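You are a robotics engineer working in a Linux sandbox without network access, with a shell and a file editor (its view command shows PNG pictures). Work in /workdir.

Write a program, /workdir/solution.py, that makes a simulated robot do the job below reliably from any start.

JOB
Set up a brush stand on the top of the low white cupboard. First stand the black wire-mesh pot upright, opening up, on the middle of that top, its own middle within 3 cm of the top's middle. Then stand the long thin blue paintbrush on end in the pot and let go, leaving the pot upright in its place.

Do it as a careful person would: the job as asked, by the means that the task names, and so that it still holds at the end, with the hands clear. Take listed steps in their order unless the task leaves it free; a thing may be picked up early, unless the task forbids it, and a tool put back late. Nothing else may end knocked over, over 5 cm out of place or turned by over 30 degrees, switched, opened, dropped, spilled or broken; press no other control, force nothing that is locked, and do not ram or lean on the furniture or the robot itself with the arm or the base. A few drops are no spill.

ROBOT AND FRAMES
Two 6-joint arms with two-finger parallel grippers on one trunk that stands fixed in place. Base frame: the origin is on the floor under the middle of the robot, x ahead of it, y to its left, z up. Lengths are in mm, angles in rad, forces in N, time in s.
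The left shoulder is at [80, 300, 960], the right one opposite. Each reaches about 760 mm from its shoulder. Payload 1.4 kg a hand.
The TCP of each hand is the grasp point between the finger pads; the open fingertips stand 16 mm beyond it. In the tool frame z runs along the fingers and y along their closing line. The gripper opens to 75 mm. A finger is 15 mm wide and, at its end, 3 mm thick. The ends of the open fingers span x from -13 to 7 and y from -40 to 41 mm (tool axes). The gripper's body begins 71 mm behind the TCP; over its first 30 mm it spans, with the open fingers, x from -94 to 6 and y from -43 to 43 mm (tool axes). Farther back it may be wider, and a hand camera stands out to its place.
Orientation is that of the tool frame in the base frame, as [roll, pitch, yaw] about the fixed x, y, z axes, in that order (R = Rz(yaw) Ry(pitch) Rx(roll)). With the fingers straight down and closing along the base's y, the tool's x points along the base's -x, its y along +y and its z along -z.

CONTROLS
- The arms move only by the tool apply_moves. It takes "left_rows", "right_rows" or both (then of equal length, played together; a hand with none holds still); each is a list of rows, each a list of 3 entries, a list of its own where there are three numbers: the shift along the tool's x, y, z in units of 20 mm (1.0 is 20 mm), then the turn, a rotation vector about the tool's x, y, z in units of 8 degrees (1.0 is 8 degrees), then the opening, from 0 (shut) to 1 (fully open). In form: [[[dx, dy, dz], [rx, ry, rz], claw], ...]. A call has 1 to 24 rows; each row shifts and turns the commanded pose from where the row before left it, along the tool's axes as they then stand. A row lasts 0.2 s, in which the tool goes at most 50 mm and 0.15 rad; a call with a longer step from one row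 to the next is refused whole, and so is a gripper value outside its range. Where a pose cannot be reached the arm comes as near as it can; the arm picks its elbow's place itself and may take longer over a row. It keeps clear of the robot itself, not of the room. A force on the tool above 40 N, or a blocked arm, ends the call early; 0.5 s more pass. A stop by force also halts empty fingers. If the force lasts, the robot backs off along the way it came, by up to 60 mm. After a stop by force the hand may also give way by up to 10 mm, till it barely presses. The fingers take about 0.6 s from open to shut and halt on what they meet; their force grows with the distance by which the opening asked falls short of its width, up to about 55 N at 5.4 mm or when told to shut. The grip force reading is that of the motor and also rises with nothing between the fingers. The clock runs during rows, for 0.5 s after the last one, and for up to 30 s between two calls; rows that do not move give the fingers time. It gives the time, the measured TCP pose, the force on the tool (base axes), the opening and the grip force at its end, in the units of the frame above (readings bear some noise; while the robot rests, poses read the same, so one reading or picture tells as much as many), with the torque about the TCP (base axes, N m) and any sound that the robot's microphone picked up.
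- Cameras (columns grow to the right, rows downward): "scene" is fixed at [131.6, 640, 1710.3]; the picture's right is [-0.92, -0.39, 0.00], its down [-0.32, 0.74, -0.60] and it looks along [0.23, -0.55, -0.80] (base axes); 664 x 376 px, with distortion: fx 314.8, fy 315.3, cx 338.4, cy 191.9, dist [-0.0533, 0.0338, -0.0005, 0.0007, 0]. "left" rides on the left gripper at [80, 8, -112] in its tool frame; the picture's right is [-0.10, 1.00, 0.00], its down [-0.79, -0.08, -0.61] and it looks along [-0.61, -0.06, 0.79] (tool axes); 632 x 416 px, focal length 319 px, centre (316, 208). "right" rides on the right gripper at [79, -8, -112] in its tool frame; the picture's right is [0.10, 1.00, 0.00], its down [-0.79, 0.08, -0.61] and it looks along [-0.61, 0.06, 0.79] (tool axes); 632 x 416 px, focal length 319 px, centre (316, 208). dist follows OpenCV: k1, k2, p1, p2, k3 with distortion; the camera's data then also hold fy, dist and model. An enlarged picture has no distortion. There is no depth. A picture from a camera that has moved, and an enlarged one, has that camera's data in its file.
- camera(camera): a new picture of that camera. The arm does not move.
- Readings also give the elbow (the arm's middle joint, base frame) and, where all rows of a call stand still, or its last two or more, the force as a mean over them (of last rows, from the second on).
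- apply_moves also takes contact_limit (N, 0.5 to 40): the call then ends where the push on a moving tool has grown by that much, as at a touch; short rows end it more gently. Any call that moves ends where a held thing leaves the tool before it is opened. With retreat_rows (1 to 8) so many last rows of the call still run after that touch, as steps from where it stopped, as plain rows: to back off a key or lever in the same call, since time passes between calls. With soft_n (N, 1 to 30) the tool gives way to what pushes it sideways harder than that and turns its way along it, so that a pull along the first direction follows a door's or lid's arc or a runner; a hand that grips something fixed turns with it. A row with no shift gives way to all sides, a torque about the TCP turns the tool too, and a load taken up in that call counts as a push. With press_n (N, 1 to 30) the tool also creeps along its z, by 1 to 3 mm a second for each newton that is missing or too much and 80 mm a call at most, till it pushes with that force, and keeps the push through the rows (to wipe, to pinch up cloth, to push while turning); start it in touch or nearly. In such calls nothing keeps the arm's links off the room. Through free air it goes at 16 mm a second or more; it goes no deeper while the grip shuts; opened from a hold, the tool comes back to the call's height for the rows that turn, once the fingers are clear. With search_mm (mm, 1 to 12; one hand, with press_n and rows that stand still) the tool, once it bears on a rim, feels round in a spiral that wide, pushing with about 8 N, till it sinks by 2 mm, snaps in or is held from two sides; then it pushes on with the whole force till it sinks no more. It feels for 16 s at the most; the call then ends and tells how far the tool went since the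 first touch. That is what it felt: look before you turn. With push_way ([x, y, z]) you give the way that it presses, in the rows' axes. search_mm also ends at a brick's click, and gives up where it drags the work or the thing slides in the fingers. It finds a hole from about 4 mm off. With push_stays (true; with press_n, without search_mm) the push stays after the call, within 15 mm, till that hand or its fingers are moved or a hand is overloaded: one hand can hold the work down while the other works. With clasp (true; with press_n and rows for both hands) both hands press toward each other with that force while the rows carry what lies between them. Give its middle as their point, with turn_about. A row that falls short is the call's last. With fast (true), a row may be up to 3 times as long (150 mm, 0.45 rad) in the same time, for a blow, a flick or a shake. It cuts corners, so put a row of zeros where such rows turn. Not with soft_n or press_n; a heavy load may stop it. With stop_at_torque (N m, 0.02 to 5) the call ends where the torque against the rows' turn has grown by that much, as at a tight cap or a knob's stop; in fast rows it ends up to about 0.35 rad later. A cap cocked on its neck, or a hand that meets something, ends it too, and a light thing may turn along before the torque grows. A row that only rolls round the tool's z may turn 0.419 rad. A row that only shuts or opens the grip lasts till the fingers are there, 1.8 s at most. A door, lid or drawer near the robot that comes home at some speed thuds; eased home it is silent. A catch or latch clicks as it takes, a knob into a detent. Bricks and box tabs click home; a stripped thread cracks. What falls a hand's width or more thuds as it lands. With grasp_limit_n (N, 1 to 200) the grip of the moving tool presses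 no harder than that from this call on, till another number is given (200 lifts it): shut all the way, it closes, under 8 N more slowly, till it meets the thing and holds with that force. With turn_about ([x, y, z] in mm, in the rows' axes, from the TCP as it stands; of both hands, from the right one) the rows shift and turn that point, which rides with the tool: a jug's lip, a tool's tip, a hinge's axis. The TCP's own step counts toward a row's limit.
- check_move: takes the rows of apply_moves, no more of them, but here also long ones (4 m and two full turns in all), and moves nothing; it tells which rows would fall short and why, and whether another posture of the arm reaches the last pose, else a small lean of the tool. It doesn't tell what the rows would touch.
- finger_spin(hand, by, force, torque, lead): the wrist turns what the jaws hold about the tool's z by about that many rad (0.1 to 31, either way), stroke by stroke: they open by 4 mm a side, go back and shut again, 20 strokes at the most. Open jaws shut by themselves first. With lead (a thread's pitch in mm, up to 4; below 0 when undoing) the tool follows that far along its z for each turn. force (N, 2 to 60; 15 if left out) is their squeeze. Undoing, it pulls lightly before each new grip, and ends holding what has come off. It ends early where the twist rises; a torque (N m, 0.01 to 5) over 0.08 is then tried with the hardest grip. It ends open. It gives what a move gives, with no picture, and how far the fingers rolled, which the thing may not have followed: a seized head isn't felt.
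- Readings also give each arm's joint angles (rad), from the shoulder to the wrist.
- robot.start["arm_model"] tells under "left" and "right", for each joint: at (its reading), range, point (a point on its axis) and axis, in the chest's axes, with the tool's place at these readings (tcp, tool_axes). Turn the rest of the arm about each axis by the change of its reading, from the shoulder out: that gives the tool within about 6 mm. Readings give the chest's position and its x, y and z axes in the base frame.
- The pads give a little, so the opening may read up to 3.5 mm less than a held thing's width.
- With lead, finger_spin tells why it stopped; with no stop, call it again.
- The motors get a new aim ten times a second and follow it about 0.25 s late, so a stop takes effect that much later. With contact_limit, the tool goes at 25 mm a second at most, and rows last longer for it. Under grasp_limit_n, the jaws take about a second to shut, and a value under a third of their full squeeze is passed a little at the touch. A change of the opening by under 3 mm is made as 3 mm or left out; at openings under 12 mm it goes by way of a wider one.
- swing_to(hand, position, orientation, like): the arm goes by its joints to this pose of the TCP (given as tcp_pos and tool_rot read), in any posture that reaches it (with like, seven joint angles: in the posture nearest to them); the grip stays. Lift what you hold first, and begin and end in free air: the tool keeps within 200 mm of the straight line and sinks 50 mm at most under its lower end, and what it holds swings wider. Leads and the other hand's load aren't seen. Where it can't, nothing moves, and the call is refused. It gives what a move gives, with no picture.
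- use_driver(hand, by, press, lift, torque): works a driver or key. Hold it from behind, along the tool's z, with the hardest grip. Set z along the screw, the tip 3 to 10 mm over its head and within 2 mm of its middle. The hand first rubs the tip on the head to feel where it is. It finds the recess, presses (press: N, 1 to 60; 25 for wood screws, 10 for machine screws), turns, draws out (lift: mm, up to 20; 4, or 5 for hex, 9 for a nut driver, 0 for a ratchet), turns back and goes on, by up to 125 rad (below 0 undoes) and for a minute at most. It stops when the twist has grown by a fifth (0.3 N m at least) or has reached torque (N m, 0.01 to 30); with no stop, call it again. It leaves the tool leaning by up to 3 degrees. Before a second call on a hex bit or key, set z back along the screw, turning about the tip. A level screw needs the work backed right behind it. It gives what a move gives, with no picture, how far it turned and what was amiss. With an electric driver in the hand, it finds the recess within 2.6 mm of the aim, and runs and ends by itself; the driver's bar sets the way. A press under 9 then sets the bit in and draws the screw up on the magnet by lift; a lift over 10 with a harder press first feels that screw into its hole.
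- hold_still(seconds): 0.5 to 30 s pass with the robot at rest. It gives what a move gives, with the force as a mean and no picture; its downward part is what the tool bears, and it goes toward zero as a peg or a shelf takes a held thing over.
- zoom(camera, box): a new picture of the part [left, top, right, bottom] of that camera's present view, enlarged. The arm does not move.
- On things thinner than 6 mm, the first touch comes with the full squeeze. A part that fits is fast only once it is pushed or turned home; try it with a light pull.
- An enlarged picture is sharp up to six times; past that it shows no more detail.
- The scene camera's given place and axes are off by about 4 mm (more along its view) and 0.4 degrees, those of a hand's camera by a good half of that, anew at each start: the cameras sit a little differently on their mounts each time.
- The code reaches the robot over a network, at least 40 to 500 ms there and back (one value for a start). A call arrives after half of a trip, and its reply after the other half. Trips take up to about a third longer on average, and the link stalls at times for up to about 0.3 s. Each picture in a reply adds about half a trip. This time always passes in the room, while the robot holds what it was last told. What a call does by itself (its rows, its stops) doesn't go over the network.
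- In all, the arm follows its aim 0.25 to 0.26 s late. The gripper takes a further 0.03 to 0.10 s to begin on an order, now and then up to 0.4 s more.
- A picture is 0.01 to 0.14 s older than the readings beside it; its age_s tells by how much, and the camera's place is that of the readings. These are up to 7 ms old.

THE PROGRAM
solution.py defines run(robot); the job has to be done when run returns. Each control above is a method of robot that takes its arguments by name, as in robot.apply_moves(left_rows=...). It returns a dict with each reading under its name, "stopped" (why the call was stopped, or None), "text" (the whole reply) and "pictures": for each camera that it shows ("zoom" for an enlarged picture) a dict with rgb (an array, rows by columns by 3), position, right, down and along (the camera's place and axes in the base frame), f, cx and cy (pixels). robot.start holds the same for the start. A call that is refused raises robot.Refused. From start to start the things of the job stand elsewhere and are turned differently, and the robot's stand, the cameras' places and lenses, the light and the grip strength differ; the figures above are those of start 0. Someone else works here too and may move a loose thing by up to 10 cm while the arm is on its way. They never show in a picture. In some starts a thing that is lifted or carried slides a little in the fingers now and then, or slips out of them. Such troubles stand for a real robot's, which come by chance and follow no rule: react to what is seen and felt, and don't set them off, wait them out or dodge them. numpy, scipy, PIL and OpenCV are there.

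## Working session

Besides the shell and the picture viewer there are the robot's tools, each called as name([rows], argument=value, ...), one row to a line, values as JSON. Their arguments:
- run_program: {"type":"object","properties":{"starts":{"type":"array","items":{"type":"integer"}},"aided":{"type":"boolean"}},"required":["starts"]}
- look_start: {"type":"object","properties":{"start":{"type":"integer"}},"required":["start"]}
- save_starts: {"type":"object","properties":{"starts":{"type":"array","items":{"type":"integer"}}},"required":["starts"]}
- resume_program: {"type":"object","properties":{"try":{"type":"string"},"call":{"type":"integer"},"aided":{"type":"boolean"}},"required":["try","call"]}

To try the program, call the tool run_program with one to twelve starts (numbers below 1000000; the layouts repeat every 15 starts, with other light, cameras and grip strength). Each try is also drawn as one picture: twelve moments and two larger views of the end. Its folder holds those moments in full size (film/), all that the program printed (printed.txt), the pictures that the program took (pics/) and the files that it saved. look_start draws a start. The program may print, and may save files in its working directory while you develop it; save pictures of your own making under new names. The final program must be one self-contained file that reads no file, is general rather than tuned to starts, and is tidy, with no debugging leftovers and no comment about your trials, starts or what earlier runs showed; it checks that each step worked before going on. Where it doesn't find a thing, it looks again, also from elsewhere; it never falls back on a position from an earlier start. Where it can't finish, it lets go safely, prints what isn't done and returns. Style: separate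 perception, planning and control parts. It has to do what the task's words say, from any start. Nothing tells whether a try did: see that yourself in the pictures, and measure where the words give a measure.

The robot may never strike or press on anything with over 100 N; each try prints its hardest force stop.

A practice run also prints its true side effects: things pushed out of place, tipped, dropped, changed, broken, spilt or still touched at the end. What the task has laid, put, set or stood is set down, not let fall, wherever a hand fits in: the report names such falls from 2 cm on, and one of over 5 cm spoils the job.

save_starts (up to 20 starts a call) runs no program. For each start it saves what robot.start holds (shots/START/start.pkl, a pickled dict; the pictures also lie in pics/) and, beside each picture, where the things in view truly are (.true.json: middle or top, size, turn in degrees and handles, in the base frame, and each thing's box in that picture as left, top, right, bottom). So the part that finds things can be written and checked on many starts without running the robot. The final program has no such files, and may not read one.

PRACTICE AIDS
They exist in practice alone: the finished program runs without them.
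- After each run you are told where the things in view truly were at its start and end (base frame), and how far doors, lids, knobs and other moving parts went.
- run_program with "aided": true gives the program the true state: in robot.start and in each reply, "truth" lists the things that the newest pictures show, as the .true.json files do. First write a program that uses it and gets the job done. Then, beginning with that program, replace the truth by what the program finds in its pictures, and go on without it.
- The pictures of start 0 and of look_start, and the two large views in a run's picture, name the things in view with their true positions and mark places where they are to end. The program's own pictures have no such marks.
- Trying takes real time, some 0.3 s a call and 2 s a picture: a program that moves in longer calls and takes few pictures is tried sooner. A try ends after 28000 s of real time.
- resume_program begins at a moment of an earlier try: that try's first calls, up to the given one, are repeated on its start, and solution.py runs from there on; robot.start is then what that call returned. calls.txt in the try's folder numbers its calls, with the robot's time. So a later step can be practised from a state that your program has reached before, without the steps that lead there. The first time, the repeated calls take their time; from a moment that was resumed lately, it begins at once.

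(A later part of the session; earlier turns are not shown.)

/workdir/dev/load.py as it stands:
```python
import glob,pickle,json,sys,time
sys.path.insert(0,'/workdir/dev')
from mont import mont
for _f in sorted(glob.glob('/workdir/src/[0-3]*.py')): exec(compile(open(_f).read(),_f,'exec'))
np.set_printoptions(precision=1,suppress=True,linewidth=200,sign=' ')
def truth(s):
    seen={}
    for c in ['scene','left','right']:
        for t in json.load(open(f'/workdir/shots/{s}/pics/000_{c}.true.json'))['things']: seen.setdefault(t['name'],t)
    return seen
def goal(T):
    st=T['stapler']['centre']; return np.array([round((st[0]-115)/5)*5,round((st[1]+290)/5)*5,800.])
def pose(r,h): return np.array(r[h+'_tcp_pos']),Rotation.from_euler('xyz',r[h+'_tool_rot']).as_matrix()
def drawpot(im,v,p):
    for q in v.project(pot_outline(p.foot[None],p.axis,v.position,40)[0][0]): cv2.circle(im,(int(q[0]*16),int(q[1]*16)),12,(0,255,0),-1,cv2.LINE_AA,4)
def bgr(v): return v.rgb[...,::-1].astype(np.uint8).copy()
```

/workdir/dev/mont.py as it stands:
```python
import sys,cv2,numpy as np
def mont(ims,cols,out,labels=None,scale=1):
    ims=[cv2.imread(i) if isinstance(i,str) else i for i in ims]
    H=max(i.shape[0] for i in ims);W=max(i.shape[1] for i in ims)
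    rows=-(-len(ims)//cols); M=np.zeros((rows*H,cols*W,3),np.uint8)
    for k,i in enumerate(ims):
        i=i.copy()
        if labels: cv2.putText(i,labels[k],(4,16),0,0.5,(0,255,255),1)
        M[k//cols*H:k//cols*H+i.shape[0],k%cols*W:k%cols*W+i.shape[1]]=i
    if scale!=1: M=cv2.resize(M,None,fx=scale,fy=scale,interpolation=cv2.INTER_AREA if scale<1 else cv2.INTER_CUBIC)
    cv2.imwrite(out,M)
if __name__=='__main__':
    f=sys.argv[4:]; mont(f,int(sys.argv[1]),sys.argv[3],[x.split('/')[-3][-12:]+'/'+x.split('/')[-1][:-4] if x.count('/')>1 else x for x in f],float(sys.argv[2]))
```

View /tmp/a.png

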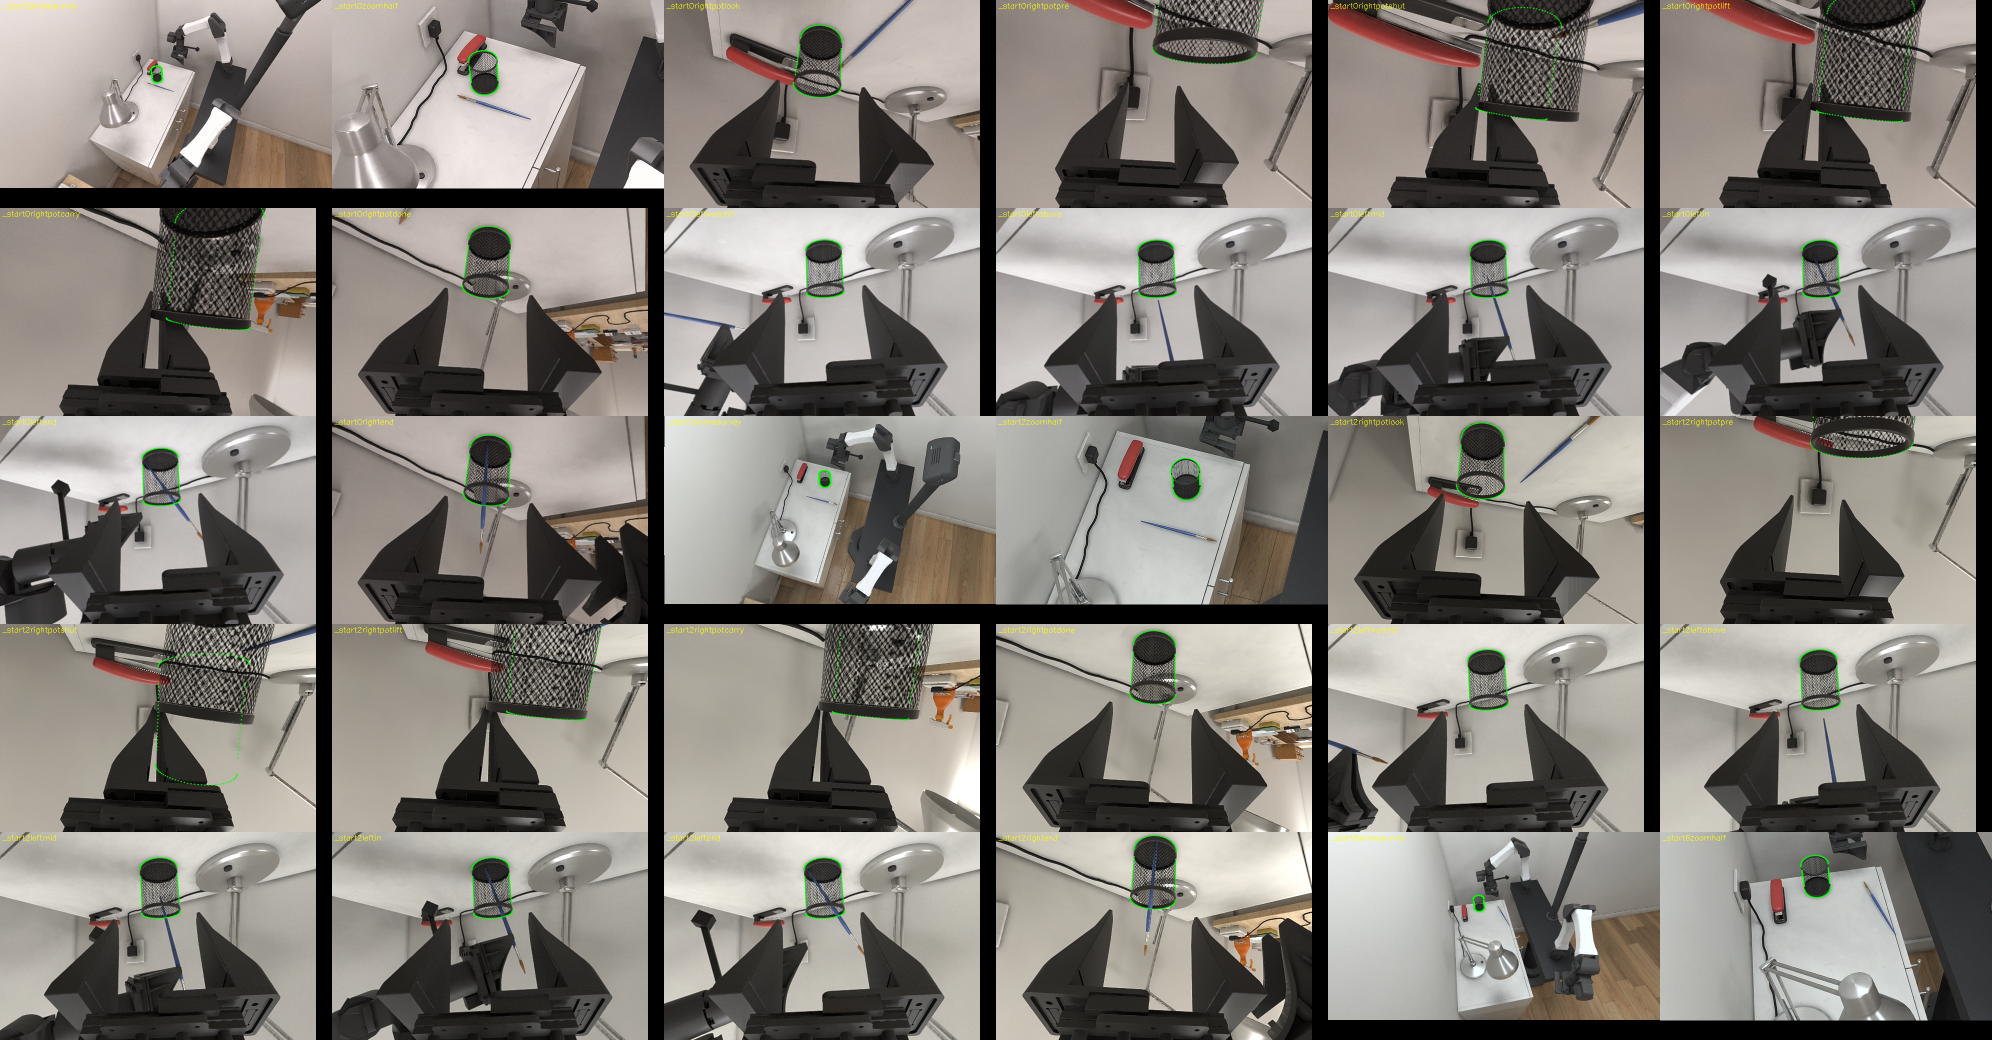

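```bash
cd /workdir; sed -n 1,45p runs/005_start6/printed.txt | cut -c1-190; grep -n -B6 -A3 MOVED runs/005_start2/printed.txt | cut -c1-170; python3 - <<'E'
exec(open('/workdir/dev/load.py').read())
ims=[];lab=[]
for s in (6,2,0):
    for l in pickle.load(open(f'runs/005_start{s}/log.pkl','rb')):
        if l['tag'] in('potshut','potlift','potcarry'):
            ims.append(l['pic']['rgb'][...,::-1]); lab.append(f"{s} {l['tag']}")
mont(ims,3,'/tmp/a.png',lab,0.8)
E
```

```text
left  t 2.0 to [240. 300. 940.] err [ 3.  -0.6 -1.3] [ 0.  -0.3 -0.2] F [4.6, 0.4, 1.7] w 75.0 
left  t 5.6 to [125.2 478.7 970. ] err [-4.4 -0.1  1.3] [0.  0.4 0.2] F [1.9, -1.5, -0.7] w 75.0 
right  t 8.8 to [ 298.4 -299.8  965. ] err [-0.8  1.1 -3.8] [0.4 0.7 0.2] F [1.9, -2.1, -2.1] w 75.0 
right look t 10.7 to [ 350.3 -255.6  970. ] err [ 0.1 -0.7  3.4] [-0.4 -0.1 -0.2] F [5.6, -0.1, 2.4] w 75.0 
right pre t 13.2 to [ 464.4 -274.6  940. ] err [ 1.7 -0.7  7.9] [-0.  -0.7 -0. ] F [-2.7, 1.6, 1.4] w 44.0 
right  fix t 14.2 to [ 464.4 -274.6  940. ] err [-0.2 -0.3 -2.3] [ 0.  -0.3 -0.2] F [-0.1, -0.1, 3.1] w 44.0 
right down t 16.5 to [ 464.4 -274.6  893. ] err [ 0.8 -0.2 -1.1] [0.1 0.2 0.2] F [0.2, 1.0, 3.1] w 44.0 
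right grip 0 t 19.4 [ 466.5 -274.   893.1] w 11.8 f 22.7 F [-0.4, 0.1, -0.3] 
{'name': 'pen pot', 'centre': [457.0, -243.0, 849.0], 'size': [80.0, 80.0, 98.0], 'yaw': 46.0, 'tilt': 1, 'foot_top_z': [800.0, 899.0]}
right lift t 21.9 to [ 466.5 -274.   923.1] err [ -9.8   0.1 -17.6] [-0.1  3.3 -0.1] F [0.3, -0.5, -5.0] w 6.2 
right  fix t 23.0 to [ 466.5 -274.   923.1] err [-2.1  0.1 -1.5] [-0.2  0.8 -0.2] F [-1.2, -1.4, -3.5] w 5.9 
{'name': 'pen pot', 'centre': [469.0, -238.0, 876.0], 'size': [80.0, 80.0, 98.0], 'yaw': 35.0, 'tilt': 15, 'foot_top_z': [815.0, 937.0]}
right carry t 28.1 to [489.6  75.1 923.1] err [ 5.4 -6.7 10.1] [-0.3 -2.2 -0.4] F [-5.0, -5.7, -0.9] w 5.9 
right  fix t 29.2 to [489.6  75.1 923.1] err [ 0.6  0.6 -1. ] [-0.7 -0.4  0.3] F [-2.5, -2.9, -0.4] w 5.9 
{'name': 'pen pot', 'centre': [476.0, 100.0, 874.0], 'size': [80.0, 80.0, 98.0], 'yaw': 72.0, 'tilt': 15, 'foot_top_z': [813.0, 935.0]}
right set t 31.8 to [489.6  75.1 892.1] err [ 2.2  4.5 13.3] [ 0.4 -0.6  0.1] F [2.2, -0.4, 1.5] w 5.9 
right  fix t 32.9 to [489.6  75.1 892.1] err [ 5.   5.7 13.4] [ 2.2 -2.1 -0.1] F [2.3, 3.2, 4.2] w 5.9 
right  fix t 34.0 to [489.6  75.1 892.1] err [ 5.   5.1 12.4] [ 2.1 -1.8  0.2] F [-0.9, 0.1, 4.3] w 5.9 
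right grip 36 t 35.3 [492.3  78.6 900.9] w 36.1 f 0.1 F [-1.2, -0.7, 3.3] 
right  t 37.4 to [492.3  78.6 965.9] err [ -6.9  -4.3 -36.5] [-3.3  3.9  0.3] F [0.4, 0.0, -2.7] w 36.1 
right  t 39.2 to [372.5   8.6 970. ] err [5.6 1.  4.7] [0.1 0.  0.1] F [-1.3, -2.2, -2.9] w 75.0 
{'name': 'pen pot', 'centre': [476.0, 96.0, 849.0], 'size': [80.0, 80.0, 98.0], 'yaw': 60.0, 'tilt': 0, 'foot_top_z': [800.0, 898.0]} [465. 100. 800.]
roll -109.47586966316062 tilt 0 flip False
right over t 44.9 to [277.1 -72.4 950. ] err [-4.   2.3  1.3] [ 0.5 -0.9  0.5] F [0.1, 0.1, -0.7] w 75.0 
right hover t 47.6 to [ 295.1 -150.3  860. ] err [-1.4 -3.9  3.3] [-0.5  0.3 -0.6] F [1.2, -0.8, 0.2] w 43.1 
right  fix t 48.7 to [ 295.1 -150.3  860. ] err [ 3.3 -1.2  2.4] [ 0.3 -0.7 -0.4] F [-0.7, 0.0, 3.2] w 31.9 
right  fix t 49.9 to [ 295.1 -150.3  860. ] err [-0.6  1.3 -0.9] [-0.1 -0.2  0.3] F [0.9, -0.1, 0.7] w 31.9 
right near t 52.1 to [ 295.1 -150.3  828. ] err [-0.8  0.8  0. ] [-0.1  0.3  0.1] F [-0.8, 0.3, 2.0] w 31.9 
right step t 53.2 to [ 294.3 -149.5  821. ] err [ 0.4  0.8 -0.3] [ 0.1  0.  -0. ] F [0.0, -0.2, 2.0] w 31.9 
right step t 54.3 to [ 294.7 -148.7  813.7] err [0.4 0.1 5.8] [ 0.  -0.1 -0. ] F [1.0, 0.5, 9.3] w 31.9 
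right grip 0 t 56.6 [ 303.1 -144.9  819.2] w 7.8 f 39.9 F [-0.5, -1.3, 6.7] 
right lift t 59.0 to [ 303.1 -144.9  879.2] err [-10.   -5.5 -13.6] [-1.3  3.1 -0.1] F [-0.9, 1.2, -4.0] w 7.8 
{'name': 'fine brush', 'centre': [286.0, -126.0, 851.0], 'size': [225.0, 9.0, 10.0], 'yaw': -75.0, 'tilt': 9, 'foot_top_z': [845.0, 857.0]}
right  t 62.9 to [396.9 -83.8 980. ] err [-1.3 -2.3  5.4] [ 0.2 -0.4 -0.4] F [-4.7, -1.4, -2.3] w 7.8 
   >> ['the left forearm leant on something, up to 18 N', 'stops so far: 1', 'stopped in row 12 (left hand): the arm was blocked; the commanded pose is now the measured one']
left  t 66.1 to [280.2 300.2 960. ] err [-18.   74.9  10.5] [-0.4  2.3 19.8] F [-0.7, -1.0, -1.1] w 75.0 stopped in row 12 (left hand): the arm was blocked; the commanded pose is now the mea
   >> ['stops so far: 1']
left  t 69.4 to [305.2 202.7 970. ] err [-0.4  1.6 -0.2] [-0.   0.5  0.8] F [4.1, 0.8, 3.2] w 75.0 
   >> ['stops so far: 1']
right  t 74.1 to [ 420.6   43.2 1074.8] err [ 2.3 -0.6 -4. ] [-0.3  0.9 -0.3] F [4.5, 4.8, 0.4] w 7.8 
   >> ['stops so far: 1']
right above t 75.5 to [ 485.8  105.3 1064.8] err [-4.7 -0.8  8.2] [ 1.  -0.7  0.3] F [-6.4, -6.2, -2.5] w 7.8 
   >> ['stops so far: 1']
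right  fix t 76.6 to [ 485.8  105.3 1064.8] err [ 0.1 -0.4 -1.6] [-0.4 -0.1 -0.1] F [-3.9, -3.0, -3.3] w 7.8 
{'name': 'fine brush', 'centre': [495.0, 103.0, 1011.0], 'size': [225.0, 9.0, 10.0], 'yaw': 52.0, 'tilt': 73, 'foot_top_z': [902.0, 1121.0]}
21-right  t 32.4 to [587.   73.5 956. ] err [ -1.8  -1.2 -24. ] [-1.3  1.9 -0.1] F [0.9, 0.5, -3.0] w 35.5 
22-right  t 34.1 to [463.1  19.3 970. ] err [0.9 0.2 4. ] [ 0.6 -0.1  0.4] F [6.5, 5.0, 1.0] w 74.5 
23-{'name': 'pen pot', 'centre': [556.0, 111.0, 849.0], 'size': [80.0, 80.0, 98.0], 'yaw': 172.0, 'tilt': 0, 'foot_top_z': [800.0, 898.0]} [565. 100. 800.]
24-roll -35.1253318603186 tilt 10 flip True
25-right over t 37.2 to [406.1 -26.1 950. ] err [-3.   1.3  9.9] [ 0.5 -1.1  0.2] F [-7.6, -4.3, -2.9] w 74.5 
26-right hover t 39.8 to [486. -30. 860.] err [ 1.   1.4 -0.7] [ 0.1  0.3 -0.9] F [-11.5, -6.3, -2.4] w 34.7 
27:MOVED {'name': 'fine brush', 'centre': [522.0, -77.0, 805.0], 'size': [225.0, 9.0, 10.0], 'yaw': -176.0, 'tilt': 0, 'foot_top_z': [800.0, 810.0]}
28-   >> ['right hand out of reach, approached as far as the arm can: row 3 (row 3: joint 4 at its end (1 is at the shoulder); short by 12.0 mm and 0.0 rad)']
29-right  t 41.3 to [486. -30. 930.] err [ -2.8  -3.4 -20. ] [-0.5  0.7 -0.1] F [1.6, 1.0, -1.5] w 31.6 
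30-roll -22.936049457193818 tilt 15 flip True
```

View /tmp/a.png

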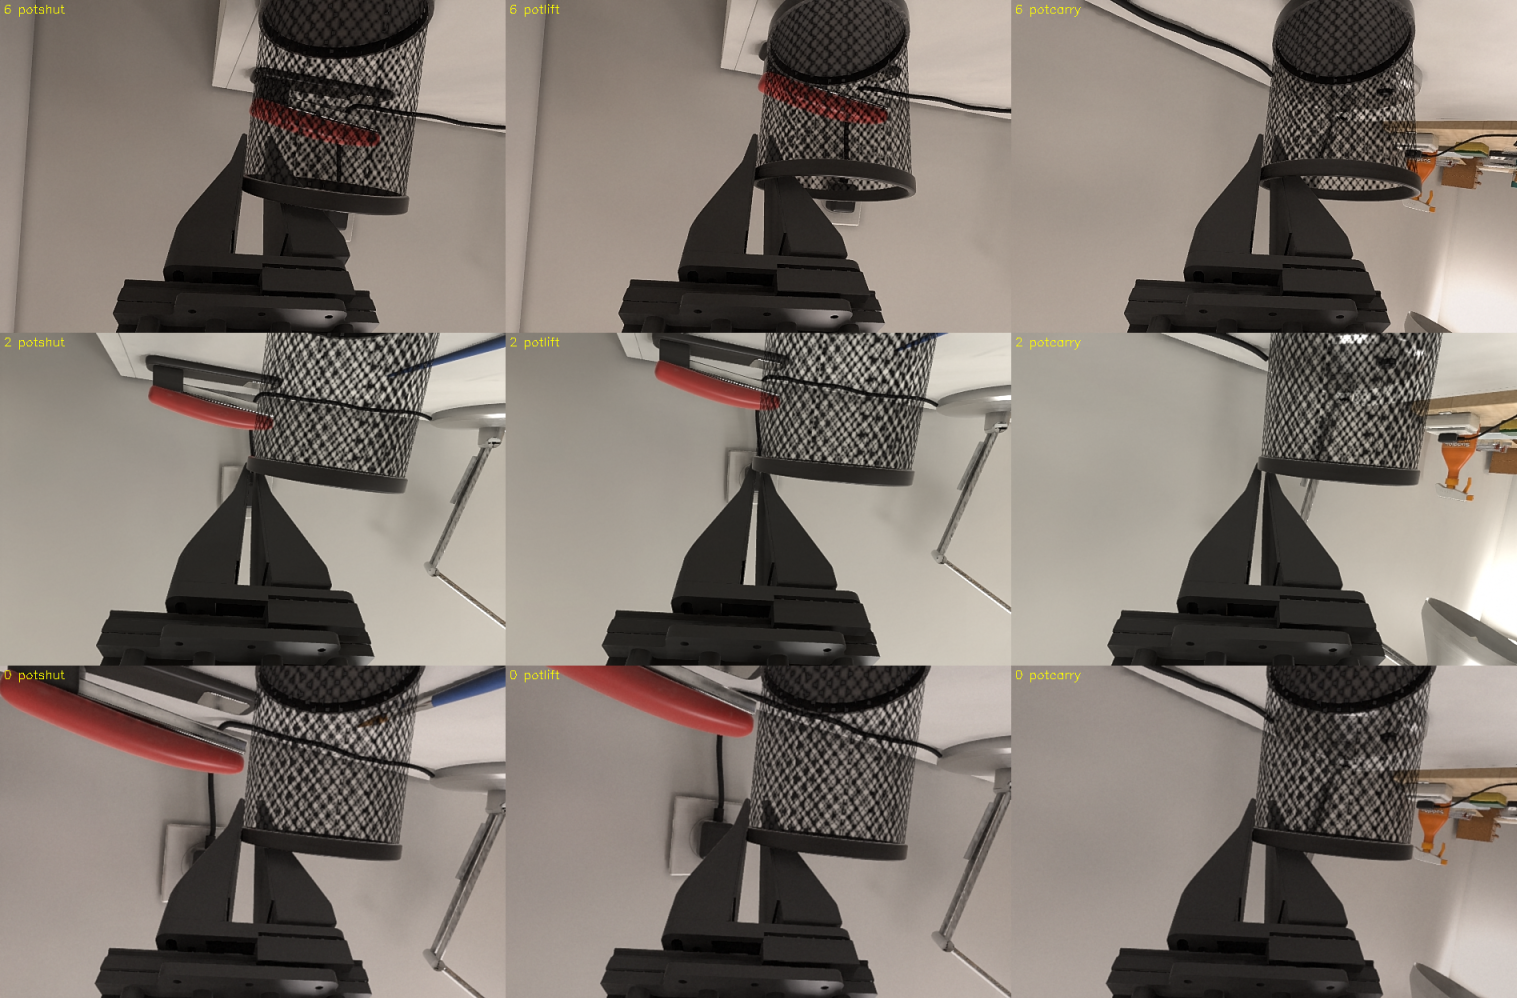

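```bash
cd /workdir && ls -la . src dev runs && cat src/00_head.py src/10_view.py src/20_pot.py
```

```text
.:
total 44
drwxr-xr-x  8 agent agent 4096 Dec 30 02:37 .
drwxr-xr-x 22 root  root  4096 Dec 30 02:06 ..
drwxr-xr-x  2 agent agent 4096 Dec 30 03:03 dev
drwxr-xr-x  2 agent agent 4096 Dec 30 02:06 pics
drwxr-xr-x 10 agent agent 4096 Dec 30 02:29 runs
drwxr-xr-x 17 agent agent 4096 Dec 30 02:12 shots
-rw-r--r--  1 agent agent 9499 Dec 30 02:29 solution.py
drwxr-xr-x  2 agent agent 4096 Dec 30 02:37 src
drwxr-xr-x  3 agent agent 4096 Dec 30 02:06 start0

dev:
total 48
drwxr-xr-x 2 agent agent 4096 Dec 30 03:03 .
drwxr-xr-x 8 agent agent 4096 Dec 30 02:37 ..
-rw-r--r-- 1 agent agent 7920 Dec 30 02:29 aided.py
-rw-r--r-- 1 agent agent 1579 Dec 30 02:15 base.py
-rw-r--r-- 1 agent agent  785 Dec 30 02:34 lag.py
-rw-r--r-- 1 agent agent  904 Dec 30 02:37 load.py
-rw-r--r-- 1 agent agent  792 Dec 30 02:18 mont.py
-rw-r--r-- 1 agent agent 1320 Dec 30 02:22 ortho.py
-rw-r--r-- 1 agent agent  347 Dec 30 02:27 showlog.py
-rw-r--r-- 1 agent agent 1038 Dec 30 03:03 t_pot.py
-rw-r--r-- 1 agent agent  543 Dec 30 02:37 t_top.py

runs:
total 40
drwxr-xr-x 10 agent agent 4096 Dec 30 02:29 .
drwxr-xr-x  8 agent agent 4096 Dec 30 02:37 ..
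drwxr-xr-x  4 agent agent 4096 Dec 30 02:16 002_start13
drwxr-xr-x  4 agent agent 4096 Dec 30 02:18 003_start13
drwxr-xr-x  4 agent agent 4096 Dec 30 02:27 004_start9
drwxr-xr-x  4 agent agent 4096 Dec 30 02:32 005_start0
drwxr-xr-x  4 agent agent 4096 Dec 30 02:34 005_start2
drwxr-xr-x  4 agent agent 4096 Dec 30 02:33 005_start6
drwxr-xr-x  4 agent agent 4096 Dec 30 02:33 005_start7
drwxr-xr-x  4 agent agent 4096 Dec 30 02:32 005_start8

src:
total 28
drwxr-xr-x 2 agent agent 4096 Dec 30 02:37 .
drwxr-xr-x 8 agent agent 4096 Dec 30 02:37 ..
-rw-r--r-- 1 agent agent 1610 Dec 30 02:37 00_head.py
-rw-r--r-- 1 agent agent 4969 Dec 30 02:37 10_view.py
-rw-r--r-- 1 agent agent 6260 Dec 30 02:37 20_pot.py
"""Set up a brush stand: mesh pot on the middle of the cupboard's top, paintbrush on end in it.

Lengths are in mm and angles in rad; places are in the base frame unless said otherwise.
The file has four parts: perception, planning, control, and the job that ties them together.
"""
from dataclasses import dataclass

import cv2
import numpy as np
from scipy import ndimage
from scipy.optimize import least_squares
from scipy.spatial.transform import Rotation

# Sizes of the things.
TOP_Z, TOP_LENGTH, TOP_DEPTH, DOOR_THICKNESS = 800.0, 800.0, 400.0, 20.0
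POT_RADIUS, POT_HEIGHT, POT_BAND, POT_FLOOR = 40.0, 98.0, 8.0, 4.0
BRUSH_LENGTH, HANDLE_LENGTH, BRISTLE_LENGTH, BRUSH_RADIUS = 225.0, 166.0, 29.0, 4.5
FINGERTIP = 16.0

UP = np.array([0.0, 0.0, 1.0])
FLAT = np.array([1.0, 1.0, 0.0])
deg = np.radians


def unit(v):
    return v / np.linalg.norm(v, axis=-1, keepdims=True)


def heading(angle):
    return np.array([np.cos(angle), np.sin(angle), 0.0])


def bearing(v):
    return float(np.arctan2(v[1], v[0]))


def wrap(angle):
    return (angle + np.pi) % (2 * np.pi) - np.pi


def turn(rotation_vector):
    return Rotation.from_rotvec(rotation_vector).as_matrix()


def turn_between(a, b):
    """Rotation vector, in a's own axes, that takes orientation a to b."""
    return Rotation.from_matrix(a.T @ b).as_rotvec()


def flat_distance(a, b):
    return float(np.linalg.norm((a - b) * FLAT))


def segment_distance(points, a, b):
    share = np.clip((points - a) @ (b - a) / max((b - a) @ (b - a), 1e-9), 0.0, 1.0)
    return np.linalg.norm(points - a - np.multiply.outer(share, b - a), axis=-1)


# ---------------------------------------------------------------------------------------------
# Perception
# ---------------------------------------------------------------------------------------------

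class View:
    """One picture with its camera."""

    def __init__(self, picture):
        self.rgb = np.asarray(picture["rgb"], np.float32)
        self.position = np.array(picture["position"], float)
        self.axes = Rotation.from_matrix(
            [picture["right"], picture["down"], picture["along"]]).as_matrix()
        self.focal = np.array([picture["f"], picture.get("fy", picture["f"])], float)
        self.centre = np.array([picture["cx"], picture["cy"]], float)
        self.dist = np.array(picture.get("dist", np.zeros(5)), float)
        self.size = np.array(self.rgb.shape[1::-1])
        self.grey = cv2.GaussianBlur(self.rgb.mean(axis=2), (0, 0), 0.7)
        self.white = float(np.percentile(self.grey, 85))

    def project(self, points):
        local = (points - self.position) @ self.axes.T
        xy = local[..., :2] / np.maximum(local[..., 2:], 1.0)
        if self.dist.any():
            k1, k2, p1, p2, k3 = self.dist
            x, y = xy[..., 0], xy[..., 1]
            r2 = np.minimum(x * x + y * y, 3.0)
            gain = 1 + r2 * (k1 + r2 * (k2 + r2 * k3))
            xy = np.stack([x * gain + 2 * p1 * x * y + p2 * (r2 + 2 * x * x),
                           y * gain + 2 * p2 * x * y + p1 * (r2 + 2 * y * y)], axis=-1)
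        return xy * self.focal + self.centre

    def rays(self, pixels):
        xy = (np.asarray(pixels, float) - self.centre) / self.focal
        if self.dist.any():
            xy = cv2.undistortPoints(xy.reshape(-1, 1, 2), np.eye(3), self.dist).reshape(xy.shape)
        return unit(np.concatenate([xy, np.ones_like(xy[..., :1])], axis=-1) @ self.axes)

    def on_plane(self, pixels, point, normal=UP):
        """Where the rays through these pixels meet a plane."""
        rays = self.rays(pixels)
        return self.position + rays * ((point - self.position) @ normal / (rays @ normal))[..., None]

    def pixels_per_mm(self, point):
        return self.focal[0] / max((point - self.position) @ self.axes[2], 50.0)

    def shows(self, pixels, margin=0):
        return ((pixels >= margin) & (pixels <= self.size - 1 - margin)).all(axis=-1)

    @staticmethod
    def sample(image, pixels):
        """Values of an image at these pixels; NaN outside of it."""
        return ndimage.map_coordinates(image, [pixels[..., 1], pixels[..., 0]], order=1, cval=np.nan)


@dataclass
class Top:
    """The cupboard's top; its yaw is the heading from its front edge to its back edge."""
    middle: np.ndarray
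    yaw: float

    def point(self, back, left):
        return (self.middle + np.multiply.outer(back, heading(self.yaw))
                + np.multiply.outer(left, heading(self.yaw + np.pi / 2)))

    def margin(self, points):
        """How far the points lie inside of the top's edges."""
        offset = points - self.middle
        return np.minimum(TOP_DEPTH / 2 - abs(offset @ heading(self.yaw)),
                          TOP_LENGTH / 2 - abs(offset @ heading(self.yaw + np.pi / 2)))

    def grid(self, step):
        back, left = np.meshgrid(np.arange(-TOP_DEPTH / 2, TOP_DEPTH / 2, step),
                                 np.arange(-TOP_LENGTH / 2, TOP_LENGTH / 2, step))
        return self.point(back.ravel(), left.ravel())


def find_top(view):
    """Match the outline of the top, which is brighter than all round it, in a view from above."""
    step = 2.0
    depth, length = round((TOP_DEPTH + DOOR_THICKNESS) / step), round(TOP_LENGTH / step)
    backs, lefts = np.arange(100.0, 1000.0, step), np.arange(-800.0, 800.0, step)
    log_grey = np.log(view.grey + 8)

    def match(yaw):
        frame = Top(UP * TOP_Z, yaw)
        plan = view.sample(log_grey, view.project(frame.point(*np.meshgrid(backs, lefts, indexing="ij"))))
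        sums = []
        for axis, span in ((0, length), (1, depth)):
            rise = np.nan_to_num(ndimage.gaussian_filter1d(plan, 1.5, axis=axis, order=1))
            rise = 0.6 * np.tanh(rise / 0.02) + 0.4 * np.tanh(rise / 0.08)
            sums.append(np.cumsum(rise, axis=1 - axis))
        across = sums[0][:, length:] - sums[0][:, :-length]
        along = sums[1][depth:] - sums[1][:-depth]
        score = (across[:-depth] - across[depth:]) / length + (along[:, :-length] - along[:, length:]) / depth
        score = ndimage.gaussian_filter(score, 1.0)
        i, j = np.unravel_index(score.argmax(), score.shape)
        middle = frame.point(backs[i] + DOOR_THICKNESS + TOP_DEPTH / 2, lefts[j] + TOP_LENGTH / 2)
        return score[i, j] / 4, Top(middle, yaw)

    _, rough = max((match(yaw) for yaw in deg(np.arange(-15, 15.1, 1.5))), key=lambda m: m[0])
    score, top = max((match(rough.yaw + d) for d in deg([-0.8, -0.4, 0, 0.4, 0.8])), key=lambda m: m[0])
    top.score = score
    return top if score > 0.2 else None


@dataclass
class Pot:
    foot: np.ndarray
    axis: np.ndarray
    score: float = 1.0

    @property
    def mouth(self):
        return self.foot + self.axis * POT_HEIGHT

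    @property
    def middle(self):
        return self.foot + self.axis * POT_HEIGHT / 2


def pot_outline(feet, axis, eye, count):
    """Points on the outline of pots as the eye sees them: foot arc, rim arc and the two sides.

    Returns the points, the outline's direction at them and the way out of the pot, each as
    an array of pots by 3 * count points.
    """
    sight = eye - feet
    height = sight @ axis
    toward = sight - height[:, None] * axis
    limit = np.arccos(np.minimum(POT_RADIUS / np.linalg.norm(toward, axis=1), 0.99))[:, None]
    toward = unit(toward)
    span = np.linspace(-1, 1, count)
    sides = np.repeat([-1.0, 1.0], count // 2)
    rim = np.where(height[:, None] > POT_HEIGHT, np.pi + span * (np.pi - limit), span * limit)
    angles = np.hstack([span * limit, rim, sides * limit])[..., None]
    wall = np.tile(np.linspace(2 * POT_BAND, POT_HEIGHT - 2 * POT_BAND, count // 2), 2)
    levels = np.r_[np.zeros(count), np.full(count, POT_HEIGHT), wall][:, None]
    radii = np.repeat([POT_RADIUS, POT_RADIUS, POT_RADIUS - 1.0], count)[:, None]
    ends = np.repeat([-1.0, 1.0, 0.0], count)[:, None]
    radial = np.cos(angles) * toward[:, None] + np.sin(angles) * np.cross(axis, toward)[:, None]
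    points = feet[:, None] + (radii - 0.7 * abs(ends)) * radial + (levels - 0.7 * ends) * axis
    tangents = np.where(ends == 0, axis, np.cross(axis, radial))
    outward = unit(np.cross(tangents, points - eye))
    outward *= np.sign(np.sum(outward * (radial + ends * axis), axis=-1, keepdims=True))
    return points + 0.8 * abs(ends) * outward, tangents, outward


def search_pot(view, feet, step, keep):
    """The few of these places at which an upright pot best explains the picture."""
    reach = view.pixels_per_mm(feet.mean(axis=0)) * step
    kernel = np.ones((2 * int(reach / 2) + 1,) * 2, np.uint8)
    darkest = np.log(cv2.erode(view.grey, kernel) + 8)
    smooth = np.log(cv2.GaussianBlur(view.grey, (0, 0), max(reach / 4, 0.3)) + 8)
    scores = []
    for chunk in np.array_split(feet, len(feet) // 4000 + 1):
        points, _, outward = pot_outline(chunk, UP, view.position, 14)
        inner = view.sample(darkest, view.project(points - 2.0 * outward))
        outer = view.sample(smooth, view.project(points + (step + 1.5) * outward))
        contrast = np.nan_to_num(np.clip(outer - inner, -0.2, 1.0)).reshape(-1, 3, 14).mean(axis=2)
        scores.append(contrast @ [1.0, 1.0, 0.6] + contrast[:, :2].min(axis=1))
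    scores = np.concatenate(scores)
    best = []
    for _ in range(keep):
        best.append(feet[scores.argmax()])
        scores[np.linalg.norm(feet - best[-1], axis=1) < 4 * step] = -np.inf
    return best


def outline_edges(view, pot, reach):
    """Look across the pot's outline, so many pixels each way, for the step from dark to bright."""
    points, tangents, outward = (a[0] for a in pot_outline(pot.foot[None], pot.axis, view.position, 40))
    pixels = view.project(points)
    along = unit(view.project(points + tangents) - pixels)
    normals = along[:, ::-1] * [1, -1]
    normals *= np.sign(np.sum(normals * (view.project(points + outward) - pixels), axis=1))[:, None]
    width = max(1.5 * view.pixels_per_mm(pot.middle), 1.5)
    pad = int(2 * width + 1)
    offsets = np.arange(-2 * int(reach) - pad, 2 * int(reach) + pad + 1) / 2
    grid = (pixels[:, None, None] + offsets[:, None, None] * normals[:, None, None]
            + np.linspace(-width, width, 5)[:, None] * along[:, None, None])
    profile = view.sample(view.grey, grid).mean(axis=2)
    mean = ndimage.uniform_filter1d(np.nan_to_num(profile), pad, axis=1)
    outer, inner = (np.roll(mean, s * (pad // 2 + 1), axis=1)[:, pad:-pad] for s in (-1, 1))
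    rise = ndimage.gaussian_filter1d(np.nan_to_num(profile), 2.0, axis=1, order=1)[:, pad:-pad]
    offsets = offsets[pad:-pad]
    pick = (np.maximum(rise, 0) * np.maximum(outer - inner, 0) * np.exp(-(offsets / reach) ** 2)).argmax(axis=1)
    rows = np.arange(len(pick))
    seen = np.isfinite(profile).all(axis=1) & (outer.max(axis=1) > 0.3 * view.white)
    found = seen & (inner[rows, pick] < 0.8 * outer[rows, pick])
    return pixels + offsets[pick, None] * normals, normals, seen, found


def fit_pot(view, pot, height_slack, tilt_slack):
    """Refine a pot's pose on its outline. The slacks tell how far its height and lean may be off."""
    def posed(x):
        return Pot(pot.mouth + x[:3] - POT_HEIGHT * (axis := turn([*x[3:], 0]) @ pot.axis), axis)

    def misses(x):
        guess = posed(x)
        points = pot_outline(guess.foot[None], guess.axis, view.position, 40)[0][0]
        return np.sum((view.project(points) - edges) * normals, axis=1)

    def residuals(x):
        miss = misses(x)[found] / noise
        return np.r_[np.sign(miss) * np.sqrt(np.log1p(miss ** 2)), x[2] / height_slack, x[3:] / tilt_slack]

    scale = view.pixels_per_mm(pot.middle)
    x = np.zeros(5)
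    for reach in (7.0, 5.0, 3.5, 2.0, 2.0):
        noise = max(0.25 * reach * scale, 0.5)
        edges, normals, seen, found = outline_edges(view, posed(x), max(reach * scale, 2.0))
        if found.sum() < 20:
            return Pot(pot.foot, pot.axis, 0.0)
        x = least_squares(residuals, x, x_scale=[1, 1, 1, 0.02, 0.02], max_nfev=15).x
    fitted = posed(x)
    agree = found & (abs(misses(x)) < max(0.8 * scale, 0.8))
    fitted.score = agree.sum() / max(seen.sum(), 70)
    fitted.info=(agree.reshape(3,-1).sum(1),seen.reshape(3,-1).sum(1))
    return fitted


def find_pot(view, feet, step, height_slack, tilt_slack):
    """The upright pot near one of these places, or None."""
    fits = [fit_pot(view, Pot(foot, UP), height_slack, tilt_slack) for foot in search_pot(view, feet, step, 3)]
    best = max(fits, key=lambda pot: pot.score)
    best.others=[round(f.score,2) for f in fits]
    return best


def places_round(point, radius, heights, step):
    side = np.arange(-radius, radius + 1, step)
    offsets = np.stack(np.meshgrid(side, side, heights), axis=-1).reshape(-1, 3)
    return point + offsets[np.hypot(offsets[:, 0], offsets[:, 1]) <= radius]
```

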